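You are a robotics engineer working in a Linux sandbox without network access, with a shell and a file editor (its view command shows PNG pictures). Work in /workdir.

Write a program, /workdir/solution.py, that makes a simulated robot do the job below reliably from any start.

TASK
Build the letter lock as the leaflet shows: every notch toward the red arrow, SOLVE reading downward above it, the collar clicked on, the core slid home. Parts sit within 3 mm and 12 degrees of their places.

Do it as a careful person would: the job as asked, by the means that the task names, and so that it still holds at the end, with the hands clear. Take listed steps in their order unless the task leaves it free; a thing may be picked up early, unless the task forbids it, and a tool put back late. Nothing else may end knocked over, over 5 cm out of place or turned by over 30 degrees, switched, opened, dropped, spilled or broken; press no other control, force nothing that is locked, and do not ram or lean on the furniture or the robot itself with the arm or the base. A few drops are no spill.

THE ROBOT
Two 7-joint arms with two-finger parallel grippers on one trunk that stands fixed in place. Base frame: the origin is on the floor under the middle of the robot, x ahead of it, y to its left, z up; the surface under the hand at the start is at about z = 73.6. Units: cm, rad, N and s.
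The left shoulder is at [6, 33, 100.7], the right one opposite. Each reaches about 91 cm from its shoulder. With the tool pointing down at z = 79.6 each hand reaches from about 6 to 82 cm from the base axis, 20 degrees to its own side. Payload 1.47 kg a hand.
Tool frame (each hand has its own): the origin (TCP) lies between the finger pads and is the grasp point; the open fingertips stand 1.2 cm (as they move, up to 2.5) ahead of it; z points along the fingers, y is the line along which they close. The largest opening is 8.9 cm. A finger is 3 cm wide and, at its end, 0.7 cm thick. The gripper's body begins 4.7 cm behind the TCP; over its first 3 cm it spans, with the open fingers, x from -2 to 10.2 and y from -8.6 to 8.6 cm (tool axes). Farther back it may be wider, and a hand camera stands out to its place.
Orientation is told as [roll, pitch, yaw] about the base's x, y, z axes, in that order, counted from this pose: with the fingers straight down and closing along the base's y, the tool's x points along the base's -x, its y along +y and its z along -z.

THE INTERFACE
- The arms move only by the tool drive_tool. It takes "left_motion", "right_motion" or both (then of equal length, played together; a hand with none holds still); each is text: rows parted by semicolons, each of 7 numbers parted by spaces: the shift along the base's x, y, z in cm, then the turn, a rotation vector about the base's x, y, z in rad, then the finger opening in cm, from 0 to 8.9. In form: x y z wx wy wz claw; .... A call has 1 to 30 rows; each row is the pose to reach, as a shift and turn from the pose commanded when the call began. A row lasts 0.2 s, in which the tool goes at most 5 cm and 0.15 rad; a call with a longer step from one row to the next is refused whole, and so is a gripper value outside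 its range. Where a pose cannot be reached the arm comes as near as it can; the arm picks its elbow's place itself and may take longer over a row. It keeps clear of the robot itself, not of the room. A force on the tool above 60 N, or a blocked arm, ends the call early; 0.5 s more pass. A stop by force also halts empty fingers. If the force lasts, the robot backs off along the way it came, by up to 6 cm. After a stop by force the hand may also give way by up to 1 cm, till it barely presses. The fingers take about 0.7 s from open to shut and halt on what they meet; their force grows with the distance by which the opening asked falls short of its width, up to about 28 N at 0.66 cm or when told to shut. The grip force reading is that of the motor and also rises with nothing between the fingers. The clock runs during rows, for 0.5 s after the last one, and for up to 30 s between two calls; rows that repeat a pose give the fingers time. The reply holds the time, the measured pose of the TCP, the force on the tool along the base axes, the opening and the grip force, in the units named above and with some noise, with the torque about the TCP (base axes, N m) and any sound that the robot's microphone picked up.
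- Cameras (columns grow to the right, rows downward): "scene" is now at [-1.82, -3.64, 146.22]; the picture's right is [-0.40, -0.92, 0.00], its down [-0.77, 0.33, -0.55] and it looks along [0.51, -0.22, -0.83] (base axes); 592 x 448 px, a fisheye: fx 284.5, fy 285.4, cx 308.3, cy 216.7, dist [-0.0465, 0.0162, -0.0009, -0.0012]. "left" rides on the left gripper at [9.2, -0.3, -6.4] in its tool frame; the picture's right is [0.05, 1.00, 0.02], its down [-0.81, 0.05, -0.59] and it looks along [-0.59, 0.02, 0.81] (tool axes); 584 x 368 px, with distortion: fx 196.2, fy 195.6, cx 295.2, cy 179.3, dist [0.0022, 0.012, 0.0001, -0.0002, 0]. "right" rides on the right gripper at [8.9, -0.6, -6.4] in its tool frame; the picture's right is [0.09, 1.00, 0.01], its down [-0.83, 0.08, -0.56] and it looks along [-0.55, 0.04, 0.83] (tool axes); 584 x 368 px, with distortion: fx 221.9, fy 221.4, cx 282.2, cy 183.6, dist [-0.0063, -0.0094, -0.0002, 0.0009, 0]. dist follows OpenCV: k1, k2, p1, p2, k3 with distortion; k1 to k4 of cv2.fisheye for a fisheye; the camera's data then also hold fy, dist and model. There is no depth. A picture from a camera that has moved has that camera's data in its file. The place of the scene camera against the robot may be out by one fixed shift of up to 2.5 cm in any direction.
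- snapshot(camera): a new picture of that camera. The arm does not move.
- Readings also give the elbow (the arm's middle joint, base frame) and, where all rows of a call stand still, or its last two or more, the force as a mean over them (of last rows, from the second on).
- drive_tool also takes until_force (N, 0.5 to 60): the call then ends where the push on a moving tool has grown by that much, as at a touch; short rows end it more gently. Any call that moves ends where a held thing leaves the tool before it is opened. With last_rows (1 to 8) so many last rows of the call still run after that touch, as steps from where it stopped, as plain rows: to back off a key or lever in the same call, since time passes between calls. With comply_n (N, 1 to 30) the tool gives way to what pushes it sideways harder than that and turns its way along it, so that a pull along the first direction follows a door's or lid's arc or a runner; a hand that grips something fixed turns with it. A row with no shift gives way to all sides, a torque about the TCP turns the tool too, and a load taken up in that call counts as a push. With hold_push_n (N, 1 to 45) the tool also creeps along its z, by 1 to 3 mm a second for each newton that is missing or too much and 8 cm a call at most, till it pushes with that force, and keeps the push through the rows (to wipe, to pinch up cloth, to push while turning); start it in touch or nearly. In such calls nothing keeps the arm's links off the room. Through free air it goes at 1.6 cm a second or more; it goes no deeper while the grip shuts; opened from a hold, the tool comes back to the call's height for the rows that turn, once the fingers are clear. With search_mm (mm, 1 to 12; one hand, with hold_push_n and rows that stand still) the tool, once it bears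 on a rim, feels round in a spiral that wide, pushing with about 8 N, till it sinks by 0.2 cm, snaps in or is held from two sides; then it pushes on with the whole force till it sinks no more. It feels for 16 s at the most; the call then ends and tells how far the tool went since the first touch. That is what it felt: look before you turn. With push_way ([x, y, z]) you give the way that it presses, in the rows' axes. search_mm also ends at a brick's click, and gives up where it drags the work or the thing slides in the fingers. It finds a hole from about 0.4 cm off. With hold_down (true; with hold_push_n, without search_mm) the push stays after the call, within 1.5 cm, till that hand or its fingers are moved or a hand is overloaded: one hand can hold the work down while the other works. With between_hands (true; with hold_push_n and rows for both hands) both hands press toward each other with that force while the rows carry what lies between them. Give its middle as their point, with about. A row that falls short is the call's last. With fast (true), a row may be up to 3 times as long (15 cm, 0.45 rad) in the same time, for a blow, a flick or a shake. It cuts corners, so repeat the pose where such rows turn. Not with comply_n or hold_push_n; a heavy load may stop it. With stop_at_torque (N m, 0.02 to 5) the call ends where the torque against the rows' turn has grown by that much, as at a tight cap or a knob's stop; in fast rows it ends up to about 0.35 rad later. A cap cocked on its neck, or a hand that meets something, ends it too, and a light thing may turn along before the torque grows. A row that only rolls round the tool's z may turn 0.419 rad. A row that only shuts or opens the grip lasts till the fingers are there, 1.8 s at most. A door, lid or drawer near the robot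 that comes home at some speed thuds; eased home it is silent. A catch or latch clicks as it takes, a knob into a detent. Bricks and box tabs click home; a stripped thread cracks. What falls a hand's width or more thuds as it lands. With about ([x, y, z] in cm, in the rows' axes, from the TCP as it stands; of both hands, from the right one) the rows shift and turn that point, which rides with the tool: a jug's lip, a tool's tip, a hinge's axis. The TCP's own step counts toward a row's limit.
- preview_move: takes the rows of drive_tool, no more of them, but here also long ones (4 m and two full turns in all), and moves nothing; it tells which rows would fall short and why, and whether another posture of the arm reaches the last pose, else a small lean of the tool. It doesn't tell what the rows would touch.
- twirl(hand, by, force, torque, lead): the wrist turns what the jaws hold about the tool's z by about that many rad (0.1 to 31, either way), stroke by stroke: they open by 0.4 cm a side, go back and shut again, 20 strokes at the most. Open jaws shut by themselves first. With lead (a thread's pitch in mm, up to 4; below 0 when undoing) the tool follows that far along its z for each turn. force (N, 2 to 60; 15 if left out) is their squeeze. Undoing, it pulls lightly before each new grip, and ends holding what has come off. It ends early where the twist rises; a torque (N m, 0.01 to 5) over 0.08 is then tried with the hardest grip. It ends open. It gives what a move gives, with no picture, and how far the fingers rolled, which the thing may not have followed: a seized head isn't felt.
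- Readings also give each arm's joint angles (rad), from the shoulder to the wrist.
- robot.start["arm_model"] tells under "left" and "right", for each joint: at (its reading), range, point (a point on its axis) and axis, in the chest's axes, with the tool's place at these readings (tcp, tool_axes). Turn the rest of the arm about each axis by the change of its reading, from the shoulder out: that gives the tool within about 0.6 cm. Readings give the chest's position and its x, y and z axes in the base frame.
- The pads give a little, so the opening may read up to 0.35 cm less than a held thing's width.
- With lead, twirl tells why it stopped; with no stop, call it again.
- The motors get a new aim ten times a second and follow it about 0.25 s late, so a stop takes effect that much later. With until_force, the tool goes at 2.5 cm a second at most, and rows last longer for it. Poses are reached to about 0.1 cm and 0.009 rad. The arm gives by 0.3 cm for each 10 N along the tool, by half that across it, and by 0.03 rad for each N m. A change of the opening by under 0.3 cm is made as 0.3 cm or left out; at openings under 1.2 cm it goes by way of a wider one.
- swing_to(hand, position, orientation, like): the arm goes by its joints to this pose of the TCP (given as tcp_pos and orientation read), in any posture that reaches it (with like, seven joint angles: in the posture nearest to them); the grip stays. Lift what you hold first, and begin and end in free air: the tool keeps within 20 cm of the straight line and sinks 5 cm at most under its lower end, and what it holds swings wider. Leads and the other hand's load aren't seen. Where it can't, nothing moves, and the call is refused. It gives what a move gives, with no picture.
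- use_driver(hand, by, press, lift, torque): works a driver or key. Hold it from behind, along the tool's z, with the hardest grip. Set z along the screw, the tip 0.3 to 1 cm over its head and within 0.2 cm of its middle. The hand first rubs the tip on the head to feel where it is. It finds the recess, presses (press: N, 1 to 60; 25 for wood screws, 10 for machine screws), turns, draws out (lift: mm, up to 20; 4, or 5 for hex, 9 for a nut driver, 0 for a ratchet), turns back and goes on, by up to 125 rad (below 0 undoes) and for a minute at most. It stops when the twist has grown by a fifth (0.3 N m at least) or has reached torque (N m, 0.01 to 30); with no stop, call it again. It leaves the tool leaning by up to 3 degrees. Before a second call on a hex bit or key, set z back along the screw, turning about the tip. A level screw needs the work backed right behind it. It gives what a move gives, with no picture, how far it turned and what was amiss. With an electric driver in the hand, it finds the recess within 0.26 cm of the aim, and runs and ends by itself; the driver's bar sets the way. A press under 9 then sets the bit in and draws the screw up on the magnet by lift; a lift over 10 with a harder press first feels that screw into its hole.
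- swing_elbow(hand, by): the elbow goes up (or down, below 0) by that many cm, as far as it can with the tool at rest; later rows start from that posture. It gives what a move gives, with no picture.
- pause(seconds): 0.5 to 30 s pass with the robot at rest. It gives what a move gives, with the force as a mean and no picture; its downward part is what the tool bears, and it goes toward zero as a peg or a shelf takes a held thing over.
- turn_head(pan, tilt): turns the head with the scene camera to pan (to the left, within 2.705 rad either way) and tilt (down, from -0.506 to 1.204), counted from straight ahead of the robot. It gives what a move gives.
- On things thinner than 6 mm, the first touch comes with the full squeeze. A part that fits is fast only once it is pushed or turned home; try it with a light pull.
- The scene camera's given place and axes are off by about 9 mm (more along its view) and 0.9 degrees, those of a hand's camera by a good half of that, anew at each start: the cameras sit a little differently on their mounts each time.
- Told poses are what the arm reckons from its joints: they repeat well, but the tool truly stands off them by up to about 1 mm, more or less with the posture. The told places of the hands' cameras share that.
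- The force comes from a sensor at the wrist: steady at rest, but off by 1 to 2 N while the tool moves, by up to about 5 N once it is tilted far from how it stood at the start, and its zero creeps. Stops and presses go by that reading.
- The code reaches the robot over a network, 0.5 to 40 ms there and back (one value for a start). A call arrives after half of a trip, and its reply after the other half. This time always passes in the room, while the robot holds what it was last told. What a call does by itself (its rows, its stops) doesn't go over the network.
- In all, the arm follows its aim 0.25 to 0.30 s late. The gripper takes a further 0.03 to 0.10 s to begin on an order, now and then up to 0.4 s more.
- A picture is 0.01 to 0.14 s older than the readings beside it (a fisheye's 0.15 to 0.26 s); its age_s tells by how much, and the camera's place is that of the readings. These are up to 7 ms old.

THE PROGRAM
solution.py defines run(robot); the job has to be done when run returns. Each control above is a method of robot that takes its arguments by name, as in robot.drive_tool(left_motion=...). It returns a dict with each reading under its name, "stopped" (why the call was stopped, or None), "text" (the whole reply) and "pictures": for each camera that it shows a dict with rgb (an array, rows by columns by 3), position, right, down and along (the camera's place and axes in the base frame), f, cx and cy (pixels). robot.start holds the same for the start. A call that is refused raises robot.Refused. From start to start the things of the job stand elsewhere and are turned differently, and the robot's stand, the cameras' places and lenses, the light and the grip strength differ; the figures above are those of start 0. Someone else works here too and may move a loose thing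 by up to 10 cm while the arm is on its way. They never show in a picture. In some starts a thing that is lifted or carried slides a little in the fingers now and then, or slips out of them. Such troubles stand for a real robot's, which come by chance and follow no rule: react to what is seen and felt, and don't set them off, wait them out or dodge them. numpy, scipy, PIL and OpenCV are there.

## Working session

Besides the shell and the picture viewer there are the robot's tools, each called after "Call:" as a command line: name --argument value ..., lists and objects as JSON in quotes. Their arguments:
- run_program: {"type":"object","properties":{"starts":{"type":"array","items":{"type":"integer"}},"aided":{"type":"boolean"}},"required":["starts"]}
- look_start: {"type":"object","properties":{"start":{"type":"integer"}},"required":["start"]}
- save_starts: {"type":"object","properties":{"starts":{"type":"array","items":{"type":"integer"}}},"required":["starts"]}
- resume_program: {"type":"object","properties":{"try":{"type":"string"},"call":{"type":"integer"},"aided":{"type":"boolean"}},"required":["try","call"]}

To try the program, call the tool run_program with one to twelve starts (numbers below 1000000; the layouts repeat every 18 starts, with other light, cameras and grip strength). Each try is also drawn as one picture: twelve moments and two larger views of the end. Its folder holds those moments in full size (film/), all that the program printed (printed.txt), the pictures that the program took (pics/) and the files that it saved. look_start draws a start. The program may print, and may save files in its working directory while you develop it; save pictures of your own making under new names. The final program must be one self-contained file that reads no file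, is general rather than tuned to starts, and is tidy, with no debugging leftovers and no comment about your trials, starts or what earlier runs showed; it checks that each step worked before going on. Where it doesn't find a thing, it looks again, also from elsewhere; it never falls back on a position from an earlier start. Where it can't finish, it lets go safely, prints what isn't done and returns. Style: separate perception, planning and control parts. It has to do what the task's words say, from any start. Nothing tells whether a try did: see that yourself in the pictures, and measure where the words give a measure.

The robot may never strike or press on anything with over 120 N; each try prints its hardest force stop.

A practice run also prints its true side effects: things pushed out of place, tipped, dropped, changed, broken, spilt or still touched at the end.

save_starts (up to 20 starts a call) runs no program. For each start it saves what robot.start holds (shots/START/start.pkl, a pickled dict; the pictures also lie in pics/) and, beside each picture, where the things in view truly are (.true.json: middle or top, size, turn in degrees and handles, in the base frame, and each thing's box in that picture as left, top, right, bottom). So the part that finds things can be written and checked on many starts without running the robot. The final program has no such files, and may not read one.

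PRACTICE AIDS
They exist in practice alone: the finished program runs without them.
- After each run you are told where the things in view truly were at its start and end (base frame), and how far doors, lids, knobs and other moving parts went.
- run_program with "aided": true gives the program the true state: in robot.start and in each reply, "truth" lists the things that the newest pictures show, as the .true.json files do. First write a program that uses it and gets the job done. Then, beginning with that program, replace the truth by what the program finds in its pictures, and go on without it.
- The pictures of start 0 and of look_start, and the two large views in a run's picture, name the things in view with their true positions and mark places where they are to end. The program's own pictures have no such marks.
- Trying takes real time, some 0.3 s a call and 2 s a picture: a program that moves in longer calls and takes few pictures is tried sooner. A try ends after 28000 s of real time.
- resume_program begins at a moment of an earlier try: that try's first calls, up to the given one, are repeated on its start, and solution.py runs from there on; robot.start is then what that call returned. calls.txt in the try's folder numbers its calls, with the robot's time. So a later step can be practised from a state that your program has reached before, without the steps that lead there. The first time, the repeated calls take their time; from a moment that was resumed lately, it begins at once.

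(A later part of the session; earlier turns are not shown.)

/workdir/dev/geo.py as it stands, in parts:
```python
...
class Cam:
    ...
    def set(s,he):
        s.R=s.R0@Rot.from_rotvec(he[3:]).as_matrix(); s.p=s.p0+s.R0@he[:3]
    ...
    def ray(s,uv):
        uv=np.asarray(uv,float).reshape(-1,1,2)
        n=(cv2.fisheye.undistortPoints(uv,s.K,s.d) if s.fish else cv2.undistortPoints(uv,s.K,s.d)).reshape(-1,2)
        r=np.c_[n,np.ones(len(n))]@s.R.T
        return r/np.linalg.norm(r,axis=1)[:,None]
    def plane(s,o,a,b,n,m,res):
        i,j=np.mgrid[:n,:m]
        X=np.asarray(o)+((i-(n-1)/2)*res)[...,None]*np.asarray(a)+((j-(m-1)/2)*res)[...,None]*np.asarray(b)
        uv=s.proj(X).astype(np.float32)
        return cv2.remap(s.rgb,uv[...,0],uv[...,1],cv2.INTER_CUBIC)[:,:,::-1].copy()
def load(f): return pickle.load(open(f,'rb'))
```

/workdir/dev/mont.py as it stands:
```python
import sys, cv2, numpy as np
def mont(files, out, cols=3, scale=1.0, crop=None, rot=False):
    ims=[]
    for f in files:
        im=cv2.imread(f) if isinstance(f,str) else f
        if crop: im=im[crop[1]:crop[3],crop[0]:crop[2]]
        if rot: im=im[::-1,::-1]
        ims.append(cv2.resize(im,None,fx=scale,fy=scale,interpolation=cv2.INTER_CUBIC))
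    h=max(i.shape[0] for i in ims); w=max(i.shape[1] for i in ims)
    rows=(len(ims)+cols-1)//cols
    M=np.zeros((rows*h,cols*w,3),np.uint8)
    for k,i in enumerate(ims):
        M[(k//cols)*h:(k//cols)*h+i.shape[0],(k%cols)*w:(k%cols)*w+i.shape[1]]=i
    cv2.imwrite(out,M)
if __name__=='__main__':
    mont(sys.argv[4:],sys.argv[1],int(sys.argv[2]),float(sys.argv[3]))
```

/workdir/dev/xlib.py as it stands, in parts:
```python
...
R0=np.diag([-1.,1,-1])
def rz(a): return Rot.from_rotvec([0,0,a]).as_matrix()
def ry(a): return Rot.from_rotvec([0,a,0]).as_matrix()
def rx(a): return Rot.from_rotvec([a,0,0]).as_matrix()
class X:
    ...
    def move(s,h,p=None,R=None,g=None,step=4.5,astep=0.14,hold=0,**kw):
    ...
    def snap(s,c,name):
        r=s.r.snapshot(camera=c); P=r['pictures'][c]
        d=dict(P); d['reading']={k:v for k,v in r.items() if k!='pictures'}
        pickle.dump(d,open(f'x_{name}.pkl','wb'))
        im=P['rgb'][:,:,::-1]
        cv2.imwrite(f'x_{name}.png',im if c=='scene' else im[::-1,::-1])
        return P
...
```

```bash
cd /workdir && python3 - <<'E'
import json,pickle,numpy as np
for s in (0,18,36,1,19):
    T=json.load(open(f'shots/{s}/pics/000_scene.true.json'))['things']
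    print(s,[(t['centre'],t['size'],t['yaw'],t['tilt']) for t in T[:4]])
for s in list(range(20))+[36]:
    d=pickle.load(open(f'shots/{s}/start.pkl','rb'))
    o=''
    for h in ('left','right'):
        P=d['pictures'][h]; o+=f" | {P['rgb'].shape[:2]} f{P['f']:.0f} {((P['position']-d[h+'_tcp_pos'])*[-1,1,-1]).round(1)} {P['along'].round(2)} k1 {P['dist'][0]:.3f} j7 {d[h+'_joint angles'][6]:.1f}"
    print(s,d['pictures']['scene']['rgb'].shape[:2],d['pictures']['scene']['f'],o)
E
cat dev/xlib.py > solution.py; cat >> solution.py <<'E'
def run(robot):
    x=X(robot)
    # right gripper seen by the left camera
    x.move('right',[45,-12,108],R0)
    x.move('left',[45,20,108],rz(0.0)@R0)
    RL=rx(-np.pi/2)@R0     # fingers point to -y, camera on the robot side
    RL=rz(-0.6)@RL
    x.move('left',[48,22,112],RL)
    print(x.last['left_tcp_pos'],x.last['left_orientation'],x.last['left_joint angles'])
    x.move('left',[44,5,113],RL)
    for g in (8.9,5.0):
        x.move('right',g=g,hold=3); x.snap('left',f'side{g}'); x.snap('right',f'own{g}')
    x.move('left',[44,5,107],RL); x.snap('left','sidelow')
    x.move('left',[44,14,120],RL); x.snap('left','sidefar')
    x.move('right',R=rz(-np.pi/2)@R0); x.snap('left','backfar')
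    x.move('left',[44,5,113],RL); x.snap('left','back')
    x.move('right',R=rz(-np.pi)@R0); x.snap('left','side2')
    x.move('right',R=rz(-1.5*np.pi)@R0)
    x.move('left',[44,-2,111],RL)
    for g in (8.9,7,5.0,3.0,0):
        x.move('right',g=g,hold=3); x.snap('left',f'front{g}'); print(g,x.last['right_finger_gap'])
    x.move('left',[44,22,112],RL)
    x.move('right',R=rz(-0.75*np.pi)@R0);x.move('right',R=R0)
    x.move('right',[72,-38,108])
    x.move('right',[72,-38,82])
    for g,tl in ((8.9,0),(7,0),(5,0),(3,0),(0,0),(5,-30),(5,-15),(5,10),(5,20),(5,25),(5,30),(5,35),(5,40),(5,45)):
        x.move('right',[76,-38,80],ry(-np.radians(tl))@R0,g,hold=2)
        r=x.move('right',[76,-38,74],step=0.21,until_force=3)
        print(g,tl,r['right_tcp_pos'],r['right_orientation'],r['right_wrist_force'],r['right_wrist_torque'],r['right_finger_gap'])
        x.move('right',[76,-38,80])
    print(r['text'])
E
```

```text
0 [([43.2, -21.5, 82.1], [12.6, 11.6, 14.3], 170.0, 0), ([36.8, 12.6, 75.0], [5.2, 5.2, 0.8], 93.0, 24), ([46.2, 26.8, 75.1], [5.1, 4.5, 1.2], 75.0, 22), ([37.0, -37.5, 75.6], [6.4, 5.5, 1.1], 137.0, 0)]
18 [([43.2, -21.5, 82.1], [12.6, 11.6, 14.3], 170.0, 0), ([36.8, 12.6, 75.0], [5.2, 5.2, 0.8], 93.0, 24), ([46.2, 26.8, 75.1], [5.1, 4.5, 1.2], 75.0, 22), ([37.0, -37.5, 75.6], [6.4, 5.5, 1.1], 137.0, 0)]
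36 [([43.2, -21.5, 82.1], [12.6, 11.6, 14.3], 170.0, 0), ([36.8, 12.6, 75.0], [5.2, 5.2, 0.8], 93.0, 24), ([46.2, 26.8, 75.1], [5.1, 4.5, 1.2], 75.0, 22), ([37.0, -37.5, 75.6], [6.4, 5.5, 1.1], 137.0, 0)]
1 [([47.5, 6.6, 82.7], [12.5, 11.6, 14.2], -94.0, 0), ([61.9, 33.4, 76.0], [5.2, 5.2, 0.8], -132.0, 0), ([35.7, 48.4, 74.8], [5.1, 4.4, 1.2], 28.0, 0), ([33.4, -12.0, 76.1], [6.3, 5.5, 1.1], -15.0, 0)]
19 [([47.5, 6.6, 82.7], [12.5, 11.6, 14.2], -94.0, 0), ([61.9, 33.4, 76.0], [5.2, 5.2, 0.8], -132.0, 0), ([35.7, 48.3, 74.8], [5.1, 4.4, 1.2], 28.0, 0), ([33.4, -12.0, 76.1], [6.3, 5.5, 1.1], -15.0, 0)]
0 (448, 592) 284.5  | (368, 584) f196 [ 9.1 -0.2 -6.4] [ 0.59  0.02 -0.81] k1 0.002 j7 -2.5 | (368, 584) f222 [ 8.9 -0.5 -6.5] [ 0.55  0.05 -0.83] k1 -0.006 j7 -2.5
1 (448, 592) 291.8  | (368, 584) f217 [ 9.1  0.2 -6.3] [ 0.54  0.01 -0.84] k1 -0.007 j7 -2.5 | (368, 584) f214 [ 8.5 -0.3 -5.9] [ 0.51  0.02 -0.86] k1 -0.054 j7 -2.4
2 (448, 592) 307.6  | (368, 584) f183 [ 8.7  0.6 -6. ] [ 0.48 -0.01 -0.88] k1 -0.048 j7 -2.3 | (368, 584) f202 [ 8.8 -0.5 -6.2] [ 0.58 -0.07 -0.81] k1 -0.017 j7 -2.4
3 (448, 592) 283.0  | (368, 584) f191 [ 8.6 -0.3 -6.1] [ 0.49  0.02 -0.87] k1 -0.035 j7 -2.7 | (368, 584) f244 [ 8.8 -0.1 -5.8] [ 0.48 -0.07 -0.88] k1 -0.008 j7 -2.4
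4 (448, 592) 291.9  | (368, 584) f176 [ 9.1 -0.2 -6.1] [ 0.56 -0.06 -0.83] k1 -0.055 j7 -2.7 | (368, 584) f211 [ 8.9 -0.1 -6.2] [ 0.49 -0.06 -0.87] k1 -0.068 j7 -2.6
5 (448, 592) 296.7  | (368, 584) f191 [ 8.5 -0.2 -6.2] [ 0.58 -0.04 -0.82] k1 -0.059 j7 -2.5 | (368, 584) f190 [ 9.2  0.7 -6.3] [ 0.52  0.02 -0.86] k1 -0.029 j7 -2.5
6 (448, 592) 281.2  | (368, 584) f173 [ 8.6 -0.4 -6.1] [ 0.57  0.05 -0.82] k1 -0.041 j7 2.8 | (368, 584) f194 [ 9.   0.7 -6.2] [ 0.45  0.07 -0.89] k1 -0.002 j7 -2.6
7 (448, 592) 294.6  | (368, 584) f161 [ 8.7 -0.4 -6. ] [ 0.53 -0.04 -0.85] k1 -0.000 j7 -2.5 | (368, 584) f186 [ 9.   0.  -6.1] [ 0.48 -0.01 -0.88] k1 -0.003 j7 2.6
8 (448, 592) 298.9  | (368, 584) f205 [ 8.6 -0.  -6.4] [ 0.45 -0.01 -0.89] k1 -0.043 j7 -2.6 | (368, 584) f166 [ 9.   0.1 -5.8] [ 0.54 -0.04 -0.84] k1 -0.018 j7 -2.5
9 (448, 592) 310.4  | (368, 584) f188 [ 8.5 -0.5 -6. ] [ 0.49  0.03 -0.87] k1 -0.069 j7 -2.6 | (368, 584) f198 [ 9.4 -0.1 -6.1] [ 0.46  0.03 -0.89] k1 -0.043 j7 -2.5
10 (448, 592) 282.6  | (368, 584) f206 [ 9.   0.1 -6.1] [ 0.44  0.05 -0.89] k1 -0.002 j7 -2.8 | (368, 584) f206 [ 8.4 -0.2 -6.1] [ 0.58  0.02 -0.81] k1 -0.044 j7 -2.6
11 (448, 592) 292.6  | (368, 584) f160 [ 9.1 -0.1 -6.5] [ 0.57  0.03 -0.82] k1 -0.036 j7 -2.4 | (368, 584) f194 [ 8.8  0.6 -6.1] [ 0.47 -0.01 -0.88] k1 -0.060 j7 -2.6
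12 (448, 592) 270.8  | (368, 584) f198 [ 9.  0. -6.] [ 0.55 -0.02 -0.84] k1 -0.046 j7 -2.5 | (368, 584) f218 [ 8.8  0.1 -6.4] [ 0.46 -0.01 -0.89] k1 -0.057 j7 2.7
13 (448, 592) 305.1  | (368, 584) f190 [ 8.7  0.5 -6.4] [ 0.52 -0.05 -0.86] k1 -0.070 j7 2.6 | (368, 584) f244 [ 9.2  0.1 -6.2] [ 0.59 -0.02 -0.81] k1 -0.054 j7 -2.4
14 (448, 592) 299.9  | (368, 584) f168 [ 9.3 -0.5 -6.2] [ 0.47  0.02 -0.88] k1 -0.057 j7 -2.6 | (368, 584) f194 [ 8.8  0.4 -5.9] [ 0.58 -0.01 -0.82] k1 -0.023 j7 -2.6
15 (448, 592) 296.1  | (368, 584) f206 [ 9.1  0.4 -6.4] [ 0.58  0.06 -0.81] k1 -0.059 j7 -2.5 | (368, 584) f160 [ 9.   0.2 -6.2] [ 0.55 -0.04 -0.84] k1 -0.016 j7 -2.4
16 (448, 592) 302.0  | (368, 584) f235 [ 8.3 -0.1 -6.1] [ 0.54  0.06 -0.84] k1 -0.028 j7 -2.6 | (368, 584) f180 [ 8.7  0.7 -6. ] [ 0.53  0.   -0.85] k1 -0.066 j7 -2.5
17 (448, 592) 325.0  | (368, 584) f222 [ 8.6  0.7 -6.1] [ 0.55  0.04 -0.84] k1 -0.047 j7 -2.6 | (368, 584) f170 [ 9.1  0.6 -6.1] [ 0.58 -0.07 -0.81] k1 -0.048 j7 -2.6
18 (448, 592) 310.6  | (368, 584) f182 [ 8.6 -0.1 -6.3] [ 0.59 -0.04 -0.81] k1 -0.058 j7 -2.6 | (368, 584) f229 [ 8.6 -0.2 -5.9] [ 0.56  0.06 -0.83] k1 -0.027 j7 -2.6
19 (448, 592) 291.8  | (368, 584) f216 [ 9.3  0.3 -6.5] [ 0.57 -0.06 -0.82] k1 -0.004 j7 -2.5 | (368, 584) f210 [ 9.2 -0.2 -6.3] [ 0.58 -0.01 -0.82] k1 -0.025 j7 -2.6
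36 (448, 592) 316.5  | (368, 584) f191 [ 9.2 -0.2 -6.2] [ 0.47  0.04 -0.88] k1 -0.069 j7 -2.4 | (368, 584) f217 [ 8.7  0.2 -6.3] [ 0.48 -0.03 -0.88] k1 -0.027 j7 -2.6
```

Call:
run_program --starts '[3]' --aided true

```text
start 3: the program ran to its end; ended at 137 s after 79 calls; force stops 0; side effects: none; picture: runs/006_start3/film.png
truly, at the start (base frame, cm): lock stand middle [43.9, -4.4, 82.6], turned -176.0 degrees; spacer ring middle [27.9, 9.3, 76.0], turned 176.0 degrees; brass tumbler middle [31.7, 33.9, 76.2], turned -157.0 degrees; letter ring middle [28.2, -22.9, 76.2], turned -77.0 degrees; spacer ring middle [32.3, 21.6, 76.0], turned -11.0 degrees; brass tumbler middle [24.9, 18.3, 75.9], turned 56.0 degrees; letter ring middle [53.6, -37.3, 76.2], turned 36.0 degrees; spacer ring middle [53.6, 17.9, 76.0], turned 84.0 degrees; brass tumbler middle [39.5, 17.9, 76.2], turned 130.0 degrees; letter ring middle [40.3, -20.1, 76.2], turned -72.0 degrees; spacer ring middle [28.9, 0.7, 76.0], turned 125.0 degrees; brass tumbler middle [60.1, 25.2, 75.6], turned -65.0 degrees; letter ring middle [42.3, -39.2, 76.2], turned 27.0 degrees; spacer ring middle [27.4, -38.3, 76.0], turned 15.0 degrees; brass tumbler middle [39.3, 35.0, 76.2], turned -144.0 degrees; letter ring middle [53.0, -24.2, 76.2], turned -133.0 degrees
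truly, at the end (base frame, cm): lock stand middle [43.9, -4.4, 82.6], turned -176.0 degrees; spacer ring middle [27.9, 9.3, 76.0], turned 176.0 degrees; brass tumbler middle [31.7, 33.9, 76.2], turned -157.0 degrees; letter ring middle [28.2, -22.9, 76.2], turned -77.0 degrees; spacer ring middle [32.3, 21.6, 76.0], turned -11.0 degrees; brass tumbler middle [24.9, 18.3, 75.9], turned 56.0 degrees; letter ring middle [53.6, -37.3, 76.2], turned 36.0 degrees; spacer ring middle [53.6, 17.9, 76.0], turned 84.0 degrees; brass tumbler middle [39.5, 17.9, 76.2], turned 130.0 degrees; letter ring middle [40.3, -20.1, 76.2], turned -72.0 degrees; spacer ring middle [28.9, 0.7, 76.0], turned 125.0 degrees; brass tumbler middle [60.1, 25.2, 75.6], turned -65.0 degrees; letter ring middle [42.3, -39.2, 76.2], turned 27.0 degrees; spacer ring middle [27.4, -38.3, 76.0], turned 15.0 degrees; brass tumbler middle [39.3, 35.0, 76.2], turned -144.0 degrees; letter ring middle [53.0, -24.2, 76.2], turned -133.0 degrees
l changed by as much as was asked; the commanded pose now lies on the row's line, as far along as the tool got
5 20 [75.97, -37.97, 76.98] [0.0, -0.344, -0.003] [0.1, -0.8, -0.2] [0.07, -0.02, 0.04] 5.05
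STOP stopped in row 16 (right hand): the force on the tool changed by as much as was asked; the commanded pose now lies on the row's line, as far along as the tool got
5 25 [76.0, -38.09, 77.03] [0.0, -0.44, -0.002] [0.1, -0.3, -0.3] [0.03, -0.03, 0.04] 5.05
STOP stopped in row 17 (right hand): the force on the tool changed by as much as was asked; the commanded pose now lies on the row's line, as far along as the tool got
5 30 [76.01, -38.03, 77.05] [-0.002, -0.523, 0.0] [0.0, -0.6, 0.2] [0.06, -0.01, 0.06] 5.05
STOP stopped in row 17 (right hand): the force on the tool changed by as much as was asked; the commanded pose now lies on the row's line, as far along as the tool got
5 35 [76.01, -37.93, 77.06] [0.002, -0.613, 0.005] [0.5, -0.3, 0.0] [0.05, 0.01, 0.07] 5.05
STOP stopped in row 17 (right hand): the force on the tool changed by as much as was asked; the commanded pose now lies on the row's line, as far along as the tool got
5 40 [75.98, -37.95, 77.06] [0.0, -0.698, -0.003] [0.6, -1.1, 0.0] [0.11, 0.02, 0.13] 5.05
STOP stopped in row 17 (right hand): the force on the tool changed by as much as was asked; the commanded pose now lies on the row's line, as far along as the tool got
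5 45 [76.01, -37.94, 76.98] [-0.002, -0.785, -0.002] [0.2, -0.5, 0.2] [0.12, -0.02, 0.13] 5.05
time_s: 136.5
left_tcp_pos: [44.0, 21.97, 112.01]
left_orientation: [-1.575, -0.002, -0.599]
left_wrist_force: [-0.1, 0.2, -0.3]
left_wrist_torque: [-0.05, 0.03, 0.02]
left_finger_gap: 8.88
left_gripper_force: 0.2
left_joint angles: [1.918, -1.672, -1.276, 1.852, -0.019, 1.557, -2.833]
left_elbow: [20.7, 58.79, 99.31]
right_tcp_pos: [76.01, -37.94, 76.98]
right_orientation: [-0.002, -0.785, -0.002]
right_wrist_force: [0.2, -0.5, 0.2]
right_wrist_torque: [0.12, -0.02, 0.13]
right_finger_gap: 5.05
right_gripper_force: 0.5
right_joint angles: [-0.831, 1.094, 0.836, 1.621, -2.056, 0.323, -1.812]
right_elbow: [27.5, -50.79, 110.98]
right joints allow a turn about the tool's z of: [5.585, -2.793]
chest position: [-0.01, -0.0, 100.68]
chest axes: [[1.0, 0.0, 0.0], [0.0, 1.0, 0.0], [0.0, 0.0, 1.0]]
head pan, tilt: [0.07, 0.995]
stopped in row 17 (right hand): the force on the tool changed by as much as was asked; the commanded pose now lies on the row's line, as far along as the tool got
```

```bash
cd /workdir && R=runs/006_start3; grep -v STOP $R/printed.txt | head -22; python3 dev/mont.py pics/a.png 3 1.1 $R/x_{side8.9,side5.0,sidelow,sidefar,backfar,back,front8.9,front5.0,front0}.png
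```

```text
[48.06, 21.93, 111.94] [-1.576, -0.002, -0.598] [1.997, -1.426, -1.436, 1.658, 0.169, 1.637, -3.023]
8.9 8.88
7 7.0
5.0 5.0
3.0 3.0
0 0.0
8.9 0 [74.03, -36.25, 75.55] [0.0, 0.0, 0.0] [-0.6, 0.3, 0.6] [-0.06, -0.07, 0.0] 8.88
7 0 [75.92, -37.99, 76.18] [0.0, 0.0, 0.0] [-0.8, -0.1, 0.6] [0.01, -0.09, 0.01] 6.95
5 0 [76.04, -37.97, 76.58] [0.0, 0.0, 0.0] [-0.7, 0.0, 0.7] [0.0, -0.05, 0.0] 4.95
3 0 [75.99, -38.01, 76.82] [0.0, -0.001, 0.0] [-0.8, 0.3, 0.6] [-0.04, -0.07, 0.0] 2.95
0 0 [75.99, -37.99, 76.76] [0.0, -0.003, 0.0] [-0.6, 0.0, 0.4] [0.0, -0.09, 0.01] 0.0
5 -30 [75.86, -38.0, 76.72] [-0.002, 0.089, 0.0] [-1.1, 0.5, 0.6] [-0.06, -0.12, 0.03] 5.05
5 -15 [75.84, -38.02, 76.71] [-0.002, 0.088, 0.0] [-1.1, 0.1, 0.5] [-0.03, -0.1, 0.02] 5.05
5 10 [76.01, -37.97, 76.81] [0.0, -0.176, 0.002] [-0.8, 0.2, 0.2] [-0.03, -0.09, 0.0] 5.05
5 20 [75.97, -37.97, 76.98] [0.0, -0.344, -0.003] [0.1, -0.8, -0.2] [0.07, -0.02, 0.04] 5.05
5 25 [76.0, -38.09, 77.03] [0.0, -0.44, -0.002] [0.1, -0.3, -0.3] [0.03, -0.03, 0.04] 5.05
5 30 [76.01, -38.03, 77.05] [-0.002, -0.523, 0.0] [0.0, -0.6, 0.2] [0.06, -0.01, 0.06] 5.05
5 35 [76.01, -37.93, 77.06] [0.002, -0.613, 0.005] [0.5, -0.3, 0.0] [0.05, 0.01, 0.07] 5.05
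5 40 [75.98, -37.95, 77.06] [0.0, -0.698, -0.003] [0.6, -1.1, 0.0] [0.11, 0.02, 0.13] 5.05
5 45 [76.01, -37.94, 76.98] [-0.002, -0.785, -0.002] [0.2, -0.5, 0.2] [0.12, -0.02, 0.13] 5.05
time_s: 136.5
left_tcp_pos: [44.0, 21.97, 112.01]
```

View /workdir/pics/a.png

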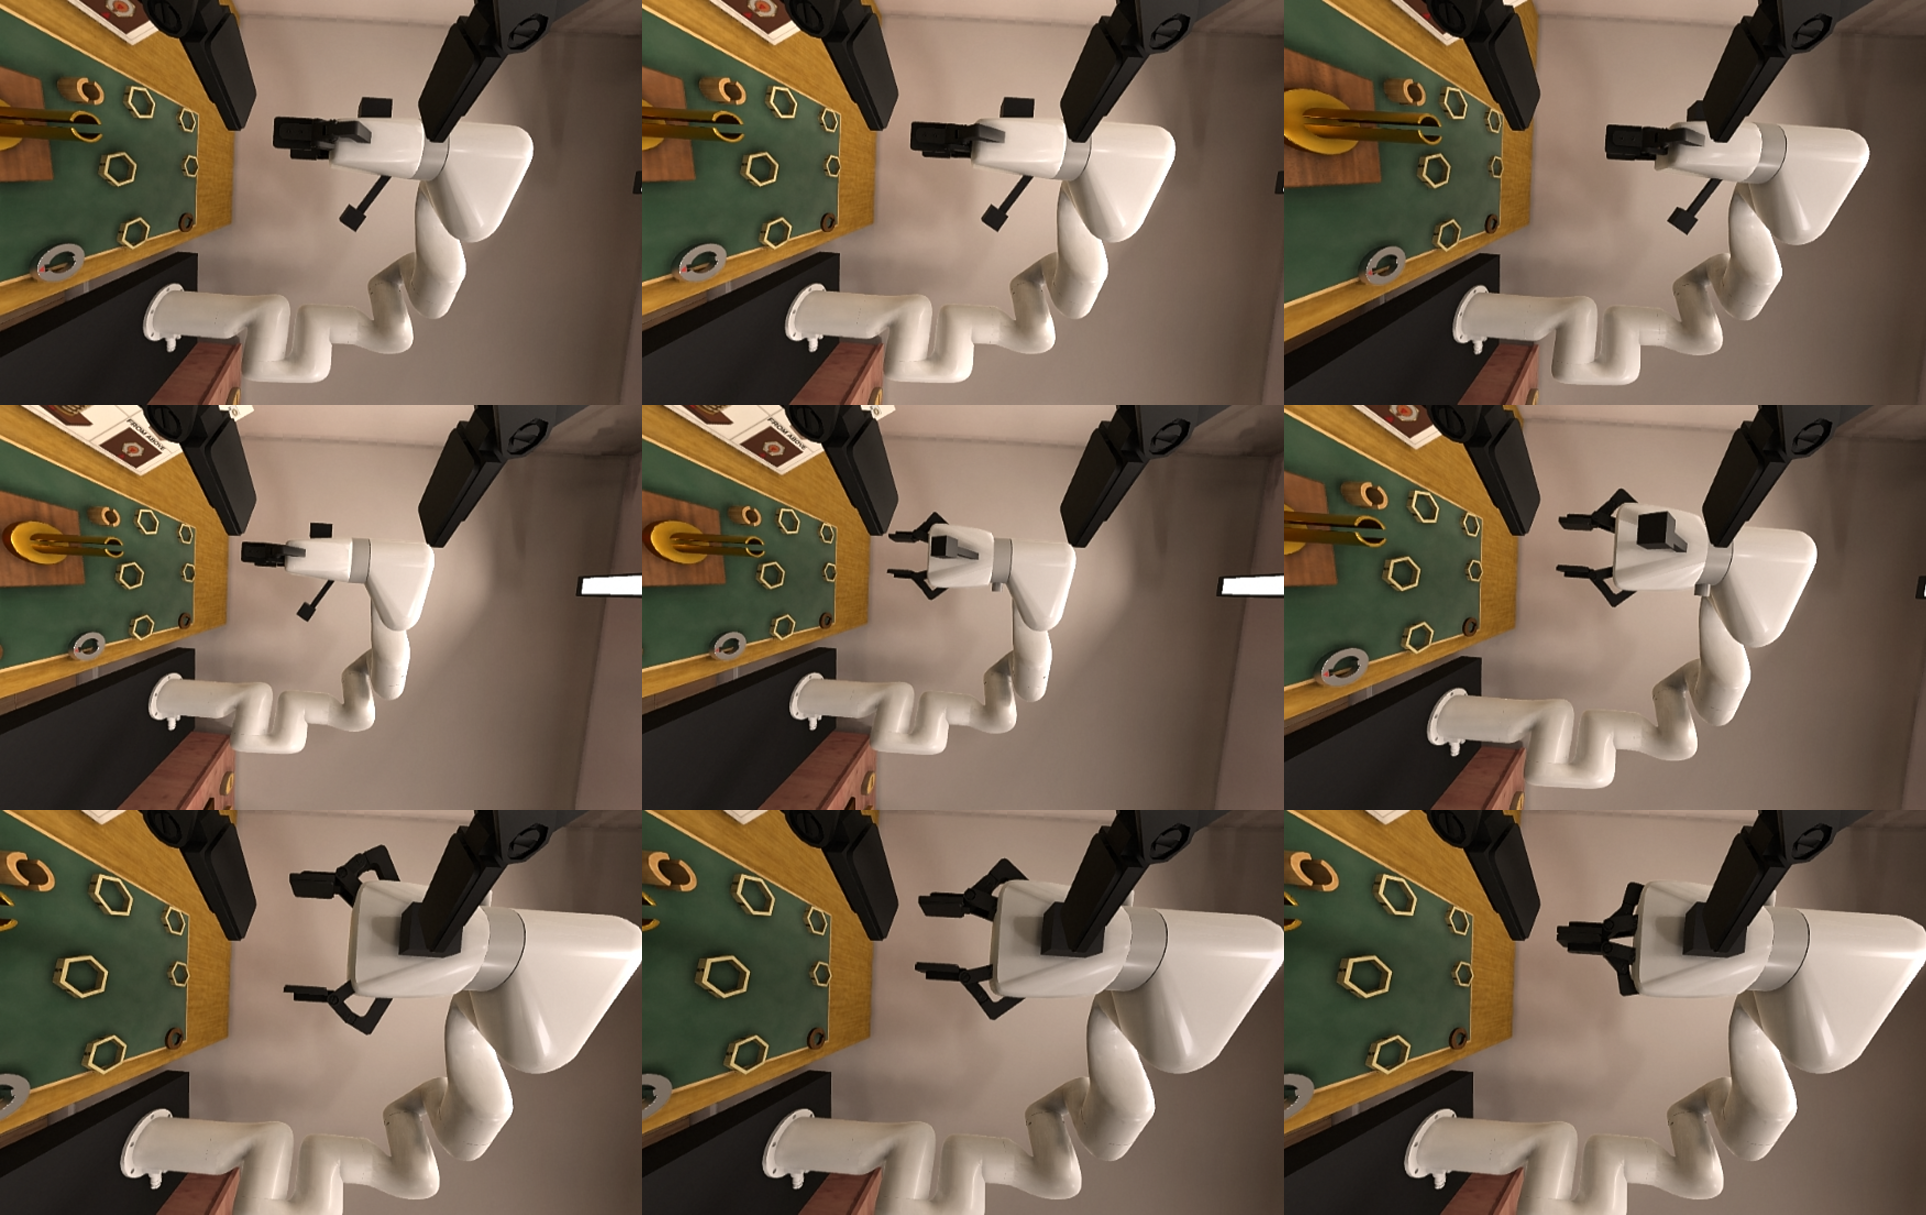

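```bash
cd /workdir
cat > dev/ba.py <<'E'
from geo import *
def handeye(cams,verbose=True):
    sift=cv2.SIFT_create(contrastThreshold=0.02); F=[]
    for c in cams:
        g=cv2.cvtColor(c.rgb,cv2.COLOR_RGB2GRAY); k,d=sift.detectAndCompute(g,None)
        uv=np.array([p.pt for p in k])-0.25; F.append((c.ray(uv)@c.R,d))
    pairs=[]; bf=cv2.BFMatcher()
    for i in range(len(cams)):
        for j in range(i):
            m=[a for a,b in bf.knnMatch(F[i][1],F[j][1],k=2) if a.distance<0.75*b.distance]
            if len(m)>10 and np.linalg.norm(cams[i].p-cams[j].p)>4: pairs.append((i,j,F[i][0][[a.queryIdx for a in m]],F[j][0][[a.trainIdx for a in m]]))
    def res(he):
        for c in cams: c.set(he)
        o=[]
        for i,j,a,b in pairs:
            a=a@cams[i].R.T; b=b@cams[j].R.T; t=cams[i].p-cams[j].p
            na=np.cross(t,a); nb=np.cross(t,b)
            o.append(200*np.sum(na*b,1)/np.sqrt((na**2).sum(1)+(nb**2).sum(1)))
        return np.concatenate(o)
    he=np.zeros(6)
    for sc in (3,1,0.4): he=least_squares(res,he,loss='cauchy',f_scale=sc).x
    r=res(he)
    if verbose: print('he',he.round(4),len(r),(abs(r)<1).sum(),np.median(abs(r[abs(r)<2])))
    return he
E
python3 - <<'E'
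import sys; sys.path.insert(0,'/workdir/dev')
from ba import *; from mont import mont
R='runs/004_start0/x_'
N=['leaf1','leaf2','leaf3','leaf4','post0','post1','post2','post3','post4','ring0','ring1','ring2','ring3']
C={n:Cam(load(R+n+'.pkl')) for n in N}; handeye(list(C.values()))
L={n:Cam(load(R+n+'.pkl')) for n in ['sp0','tu0','tu1','sp1','co0','core0']}; handeye(list(L.values()))
def o(c,p,res=0.02,a=[-1,0,0],b=[0,-1,0]):
    im=c.plane(p,a,b,400,400,res)
    k=int(round(1/res))
    for i in range(200%k,400,k):
        for j in range(200%k,400,k): cv2.circle(im,(i,j),1,(255,255,0),-1)
    return im
def d(a): a=np.radians(a); return np.array([np.cos(a),np.sin(a),0])
ims=[o(L['sp0'],[54.7,-1.6,75.8],a=d(174),b=d(264)),o(L['tu0'],[54,12.4,76.2],a=d(162),b=d(252)),o(C['ring0'],[37,-37.5,76.15],a=d(137),b=d(227)),o(C['post1'],[43.2,-21.5,89.3],a=d(80),b=d(170)),
o(C['post1'],[43.2,-21.5,76.8],0.04,a=d(80),b=d(170)),o(C['post3'],[43.2,-21.5,82],0.04,a=[0,0,-1],b=d(170)),o(C['post4'],[43.2,-21.5,82],0.04,a=[0,0,-1],b=d(170)),o(L['co0'],[58,-16,76.2]),
o(C['post2'],[60.2,-24.5,83],0.05,a=[0,0,-1],b=d(200)),o(C['post4'],[60.2,-24.5,83],0.05,a=[0,0,-1],b=d(-70)),o(C['post0'],[60.2,-24.5,83],0.05,a=[0,0,-1],b=d(-90)),o(C['post4'],[43.2,-21.5,89.3],a=d(80),b=d(170))]
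mont(ims,'pics/a.png',4,1)
E
```

```text
he [ 0.165   0.1185 -0.016  -0.0016 -0.0042  0.0022] 6185 1953 0.14207622963986494
he [ 6.1695320e+02  1.6658315e+03 -1.9509753e+03 -3.5090000e-01
  6.0000000e-02 -5.7800000e-02] 962 131 0.42456689221646826
```

View /workdir/pics/a.png

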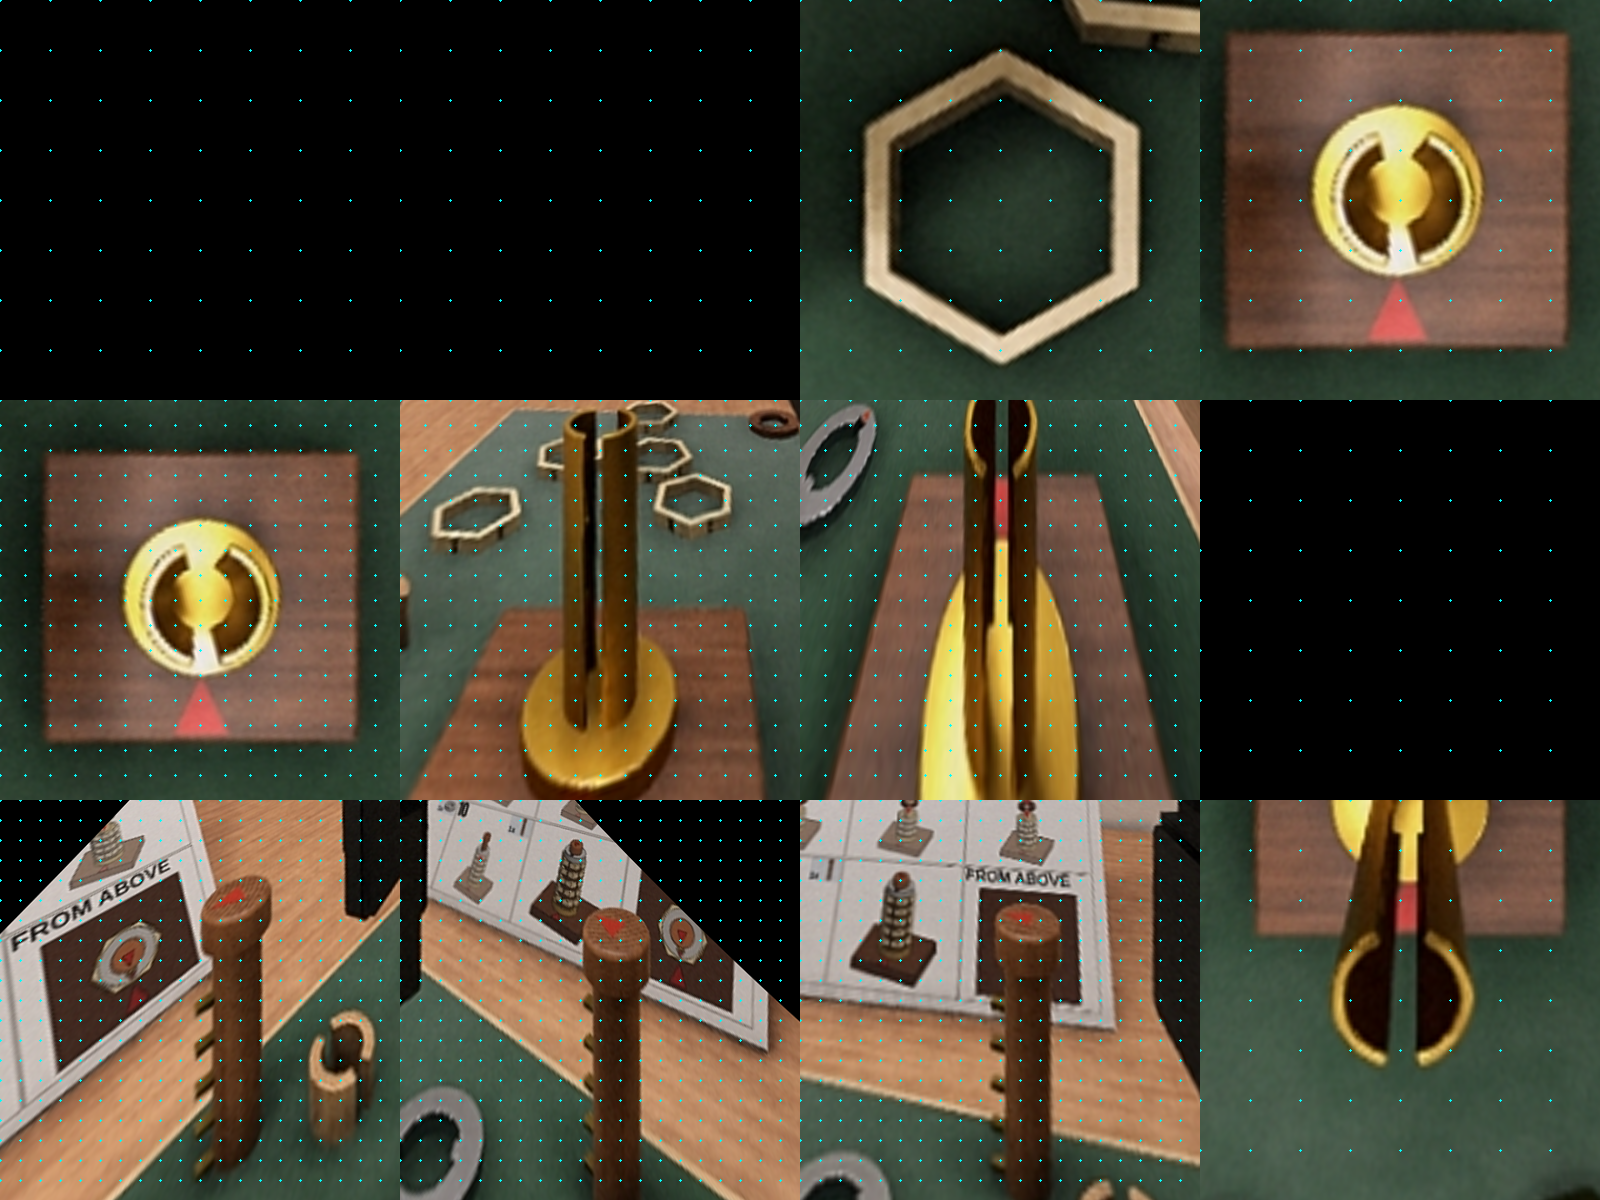

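```bash
cd /workdir && mkdir -p src && cat > src/00_head.py <<'E'
"""Builds the letter lock: five layers of spacer, tumbler and letter ring, then collar and core.

Perception fits edge models of the parts to the pictures of the hand cameras, planning picks
hands, grips and viewpoints that are in reach and clear of everything, control moves the arms,
and the job ties them together and checks every step.  Units: cm, rad, N.
"""
from dataclasses import dataclass, field, replace
from itertools import product

import cv2
import numpy as np
from scipy.spatial import cKDTree
from scipy.spatial.transform import Rotation

WORD = "SOLVE"
HANDS = ("left", "right")
SIDE = {"left": 1, "right": -1}
UP = np.array([0.0, 0.0, 1.0])
SIXTH = np.pi / 3


class Trouble(Exception):
    """A step did not work out."""


# ======================================================================================
# Geometry
# ======================================================================================

def turn(vector):
    return Rotation.from_rotvec(vector).as_matrix()


def about_z(angle):
    return turn([0.0, 0.0, angle])


def heading(angle):
    return np.array([np.cos(angle), np.sin(angle), 0.0])


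def wrap(angle, period=2 * np.pi):
    return (angle + period / 2) % period - period / 2


def unit(vectors):
    return vectors / np.maximum(np.linalg.norm(vectors, axis=-1, keepdims=True), 1e-9)


class Pose:
    """A rigid placement: the origin p and the axes R (as columns)."""

    def __init__(self, p=(0, 0, 0), R=None):
        self.p = np.array(p, float)
        self.R = np.eye(3) if R is None else R

    def __matmul__(self, other):
        return Pose(self.outward(other.p), self.R @ other.R)

    def inverse(self):
        return Pose(-self.p @ self.R, self.R.T)

    def outward(self, points):
        return np.asarray(points) @ self.R.T + self.p

    def inward(self, points):
        return (np.asarray(points) - self.p) @ self.R

    def shifted(self, shift):
        return Pose(self.p + shift, self.R)

    def raised(self, height):
        return self.shifted(height * UP)

    def spun(self, angle):
        return Pose(self.p, self.R @ about_z(angle))

    def nudged(self, twist):
        """This pose after a small shift and turn, both given in its own axes."""
        return self @ Pose(twist[:3], turn(twist[3:]))

    def angle_to(self, other):
        return Rotation.from_matrix(self.R.T @ other.R).magnitude()

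    def distance_to(self, other):
        return np.linalg.norm(self.p - other.p)

    @property
    def yaw(self):
        return np.arctan2(self.R[1, 0] - self.R[0, 1], self.R[0, 0] + self.R[1, 1])

    @property
    def tilt(self):
        return np.arccos(np.clip(self.R[2, 2], -1, 1))


FINGERS_DOWN = np.diag([-1.0, 1.0, -1.0])


def tool_axes(yaw, lean=0.0, roll=0.0):
    """The tool's axes.  The camera looks toward yaw; a lean above 0 lowers the camera."""
    return Rotation.from_euler("xyz", [roll, -lean, yaw]).as_matrix() @ FINGERS_DOWN


def tool_angles(axes):
    roll, pitch, yaw = Rotation.from_matrix(axes @ FINGERS_DOWN).as_euler("xyz")
    return np.array([yaw, -pitch, roll])


def tool_pose(reading, hand):
    roll, pitch, yaw = reading[f"{hand}_orientation"]
    return Pose(reading[f"{hand}_tcp_pos"], tool_axes(yaw, -pitch, roll))


E
cat > src/40_kin.py <<'E'
class Kinematics:
    """One arm's chain of joints."""

    def __init__(self, start, hand):
        model = start["arm_model"][hand]
        chest = Pose(start["chest position"], np.array(start["chest axes"], float).T)
        self.zero = np.array(model["at"])
        self.low, self.high = np.array(model["range"]).T
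        self.points = chest.outward(model["point"])
        self.axes = unit(np.array(model["axis"]) @ chest.R.T)
        self.tool = chest @ Pose(model["tcp"], np.array(model["tool_axes"]).T)

    def forward(self, joints):
        """The tool's pose, and a point on each joint's axis with that axis."""
        turns = turn(self.axes * (joints - self.zero)[:, None])
        R, p = np.eye(3), np.zeros(3)
        points, axes = np.empty((7, 3)), np.empty((7, 3))
        for i, point in enumerate(self.points):
            points[i], axes[i] = R @ point + p, R @ self.axes[i]
            R = R @ turns[i]
            p = points[i] - R @ point
        return Pose(p, R) @ self.tool, points, axes

    def solve(self, goal, joints, free=(1, 1, 1, 1, 1, 1, 1)):
        """The joint angles near the given ones that bring the tool to the goal, or None."""
        joints = np.array(joints, float)
        for _ in range(25):
            tool, points, axes = self.forward(joints)
            miss = np.r_[(goal.p - tool.p) / 30, cv2.Rodrigues(goal.R @ tool.R.T)[0].ravel()]
            if np.abs(miss).max() < 2e-3:
                return joints
            rates = np.vstack([np.cross(axes, tool.p - points).T / 30, axes.T]) * free
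            step = rates.T @ np.linalg.solve(rates @ rates.T + 1e-3 * np.eye(6), miss)
            joints += step * min(1.0, 0.5 / np.abs(step).max())
        return None


E
python3 - <<'E'
exec(open('src/00_head.py').read()+open('src/40_kin.py').read())
import pickle,time
np.set_printoptions(precision=2,suppress=True,linewidth=150)
for s in (0,1,6,7,12,13):
    d=pickle.load(open(f'shots/{s}/start.pkl','rb'))
    print(s,d['left_joint angles'],d['right_joint angles'],d['head pan, tilt'])
    for h in HANDS:
        K=Kinematics(d,h); T,P,A=K.forward(np.array([0,0,0,1.5,0,1.5,0.]))
        print('   ',h,T.p,tool_angles(T.R))
print(P)
for r in (20,25,30,40,50,60,65,70,75):
    for z,lean,yaw in ((77,0,0),(77,.5,0),(77,.5,1.57),(77,.5,3.1),(104,0,0),(97,-.55,0),(97,-.55,1.57)):
        t=time.time();q=K.solve(Pose([6+r,-33,z],tool_axes(-yaw,lean)),[0,0,0,1.8,0,1.2,-3.14+yaw]); 
        print(r,z,lean,yaw,q) if q is None or r in(20,40,65) else 0
print(time.time()-t)
E
```

```text
0 [0.494, 0.024, 0.096, 1.977, -0.002, 1.14, -2.55] [1.059, -0.827, -0.572, 2.176, -0.414, 1.695, -2.55] [-0.41, 0.988]
    left [ 55.84  33.03 116.82] [-3.14 -0.14  0.  ]
    right [ 55.88 -32.97 116.81] [-3.14 -0.14  0.  ]
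1 [1.264, -0.428, -0.724, 2.073, -0.284, 1.407, -2.508] [1.052, -0.445, -0.384, 2.053, -0.161, 1.506, -2.428] [-0.101, 0.794]
    left [ 55.89  32.98 116.79] [ 3.14 -0.14 -0.  ]
    right [ 55.88 -33.02 116.79] [ 3.14 -0.14 -0.  ]
6 [-1.15, -0.323, 0.885, 2.0, 0.255, 1.356, 2.794] [0.56, -0.106, -0.042, 1.911, -0.005, 1.337, -2.621] [0.49, 1.028]
    left [ 55.89  32.98 116.78] [ 3.14 -0.14  0.  ]
    right [ 55.86 -33.   116.78] [ 3.14 -0.14  0.  ]
7 [0.649, -0.218, 0.019, 2.023, 0.005, 1.335, -2.475] [-1.096, -0.684, 0.689, 2.107, 0.414, 1.595, 2.625] [-0.271, 0.962]
    left [ 55.86  33.05 116.8 ] [-3.14 -0.14 -0.  ]
    right [ 55.9  -32.96 116.79] [-3.14 -0.14  0.  ]
12 [0.347, 0.103, 0.304, 1.902, -0.033, 1.141, -2.478] [-1.194, -0.209, 0.822, 2.086, 0.162, 1.204, 2.7] [-0.009, 0.672]
    left [ 55.89  32.98 116.8 ] [ 3.14 -0.14 -0.  ]
    right [ 55.86 -33.05 116.81] [ 3.14 -0.14  0.  ]
13 [-1.438, -0.379, 0.955, 1.899, 0.311, 1.471, 2.59] [0.623, -0.157, 0.079, 1.955, 0.014, 1.344, -2.443] [-0.18, 0.909]
    left [ 55.88  32.96 116.78] [ 3.14 -0.14 -0.  ]
    right [ 55.87 -33.01 116.79] [ 3.14 -0.14  0.  ]
[[  5.99 -33.   100.69]
 [  5.99 -33.   100.69]
 [  5.99 -33.   129.99]
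 [ 11.24 -33.   129.99]
 [ 44.86 -33.01 140.14]
 [ 44.86 -33.01 140.14]
 [ 53.76 -33.01 131.62]]
20 77 0 0 [ 0.   -0.52  0.    3.19  0.    0.47 -3.14]
20 77 0.5 0 [ 0.   -0.91  0.    3.62 -0.   -0.07 -3.14]
20 77 0.5 1.57 [-0.02 -0.33  0.45  3.05 -0.53  0.66 -0.71]
20 77 0.5 3.1 [ 0.   -0.05  0.01  2.76 -0.02  0.93 -0.02]
20 104 0 0 [ 0.   -1.    0.    2.57  0.    1.57 -3.14]
20 97 -0.55 0 [ 0.   -0.45  0.    2.45  0.    1.69 -3.14]
20 97 -0.55 1.57 [-0.19 -0.89 -0.31  2.76  0.27  1.46 -1.99]
40 77 0 0 [ 0.    0.17  0.    2.51  0.    0.47 -3.14]
40 77 0.5 0 [-0.    0.19  0.    2.86  0.   -0.41 -3.14]
40 77 0.5 1.57 [ 0.05  0.26  0.15  2.39 -0.8   0.78 -0.72]
40 77 0.5 3.1 [ 0.    0.47  0.    2.01 -0.02  1.17 -0.02]
40 104 0 0 [ 0.   -0.27  0.    2.11  0.    1.3  -3.14]
40 97 -0.55 0 [ 0.    0.23  0.    1.73  0.    1.73 -3.14]
40 97 -0.55 1.57 [-0.11 -0.14 -0.17  2.23  0.53  1.25 -2.07]
60 77 0.5 3.1 None
60 97 -0.55 0 None
65 77 0 0 [ 0.    0.84  0.    1.38  0.    0.92 -3.14]
65 77 0.5 0 [ 0.    0.67  0.    1.94 -0.    0.04 -3.14]
65 77 0.5 1.57 [ 0.17  0.93 -0.03  1.28 -0.54  1.09 -1.13]
65 77 0.5 3.1 None
65 104 0 0 [ 0.    0.74  0.    0.76 -0.    1.64 -3.14]
65 97 -0.55 0 None
65 97 -0.55 1.57 [-0.16  0.74 -0.05  1.05  0.57  1.5  -1.86]
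70 77 0.5 3.1 None
70 104 0 0 None
70 97 -0.55 0 None
70 97 -0.55 1.57 None
75 77 0 0 None
75 77 0.5 1.57 None
75 77 0.5 3.1 None
75 104 0 0 None
75 97 -0.55 0 None
75 97 -0.55 1.57 None
0.0027017593383789062
```

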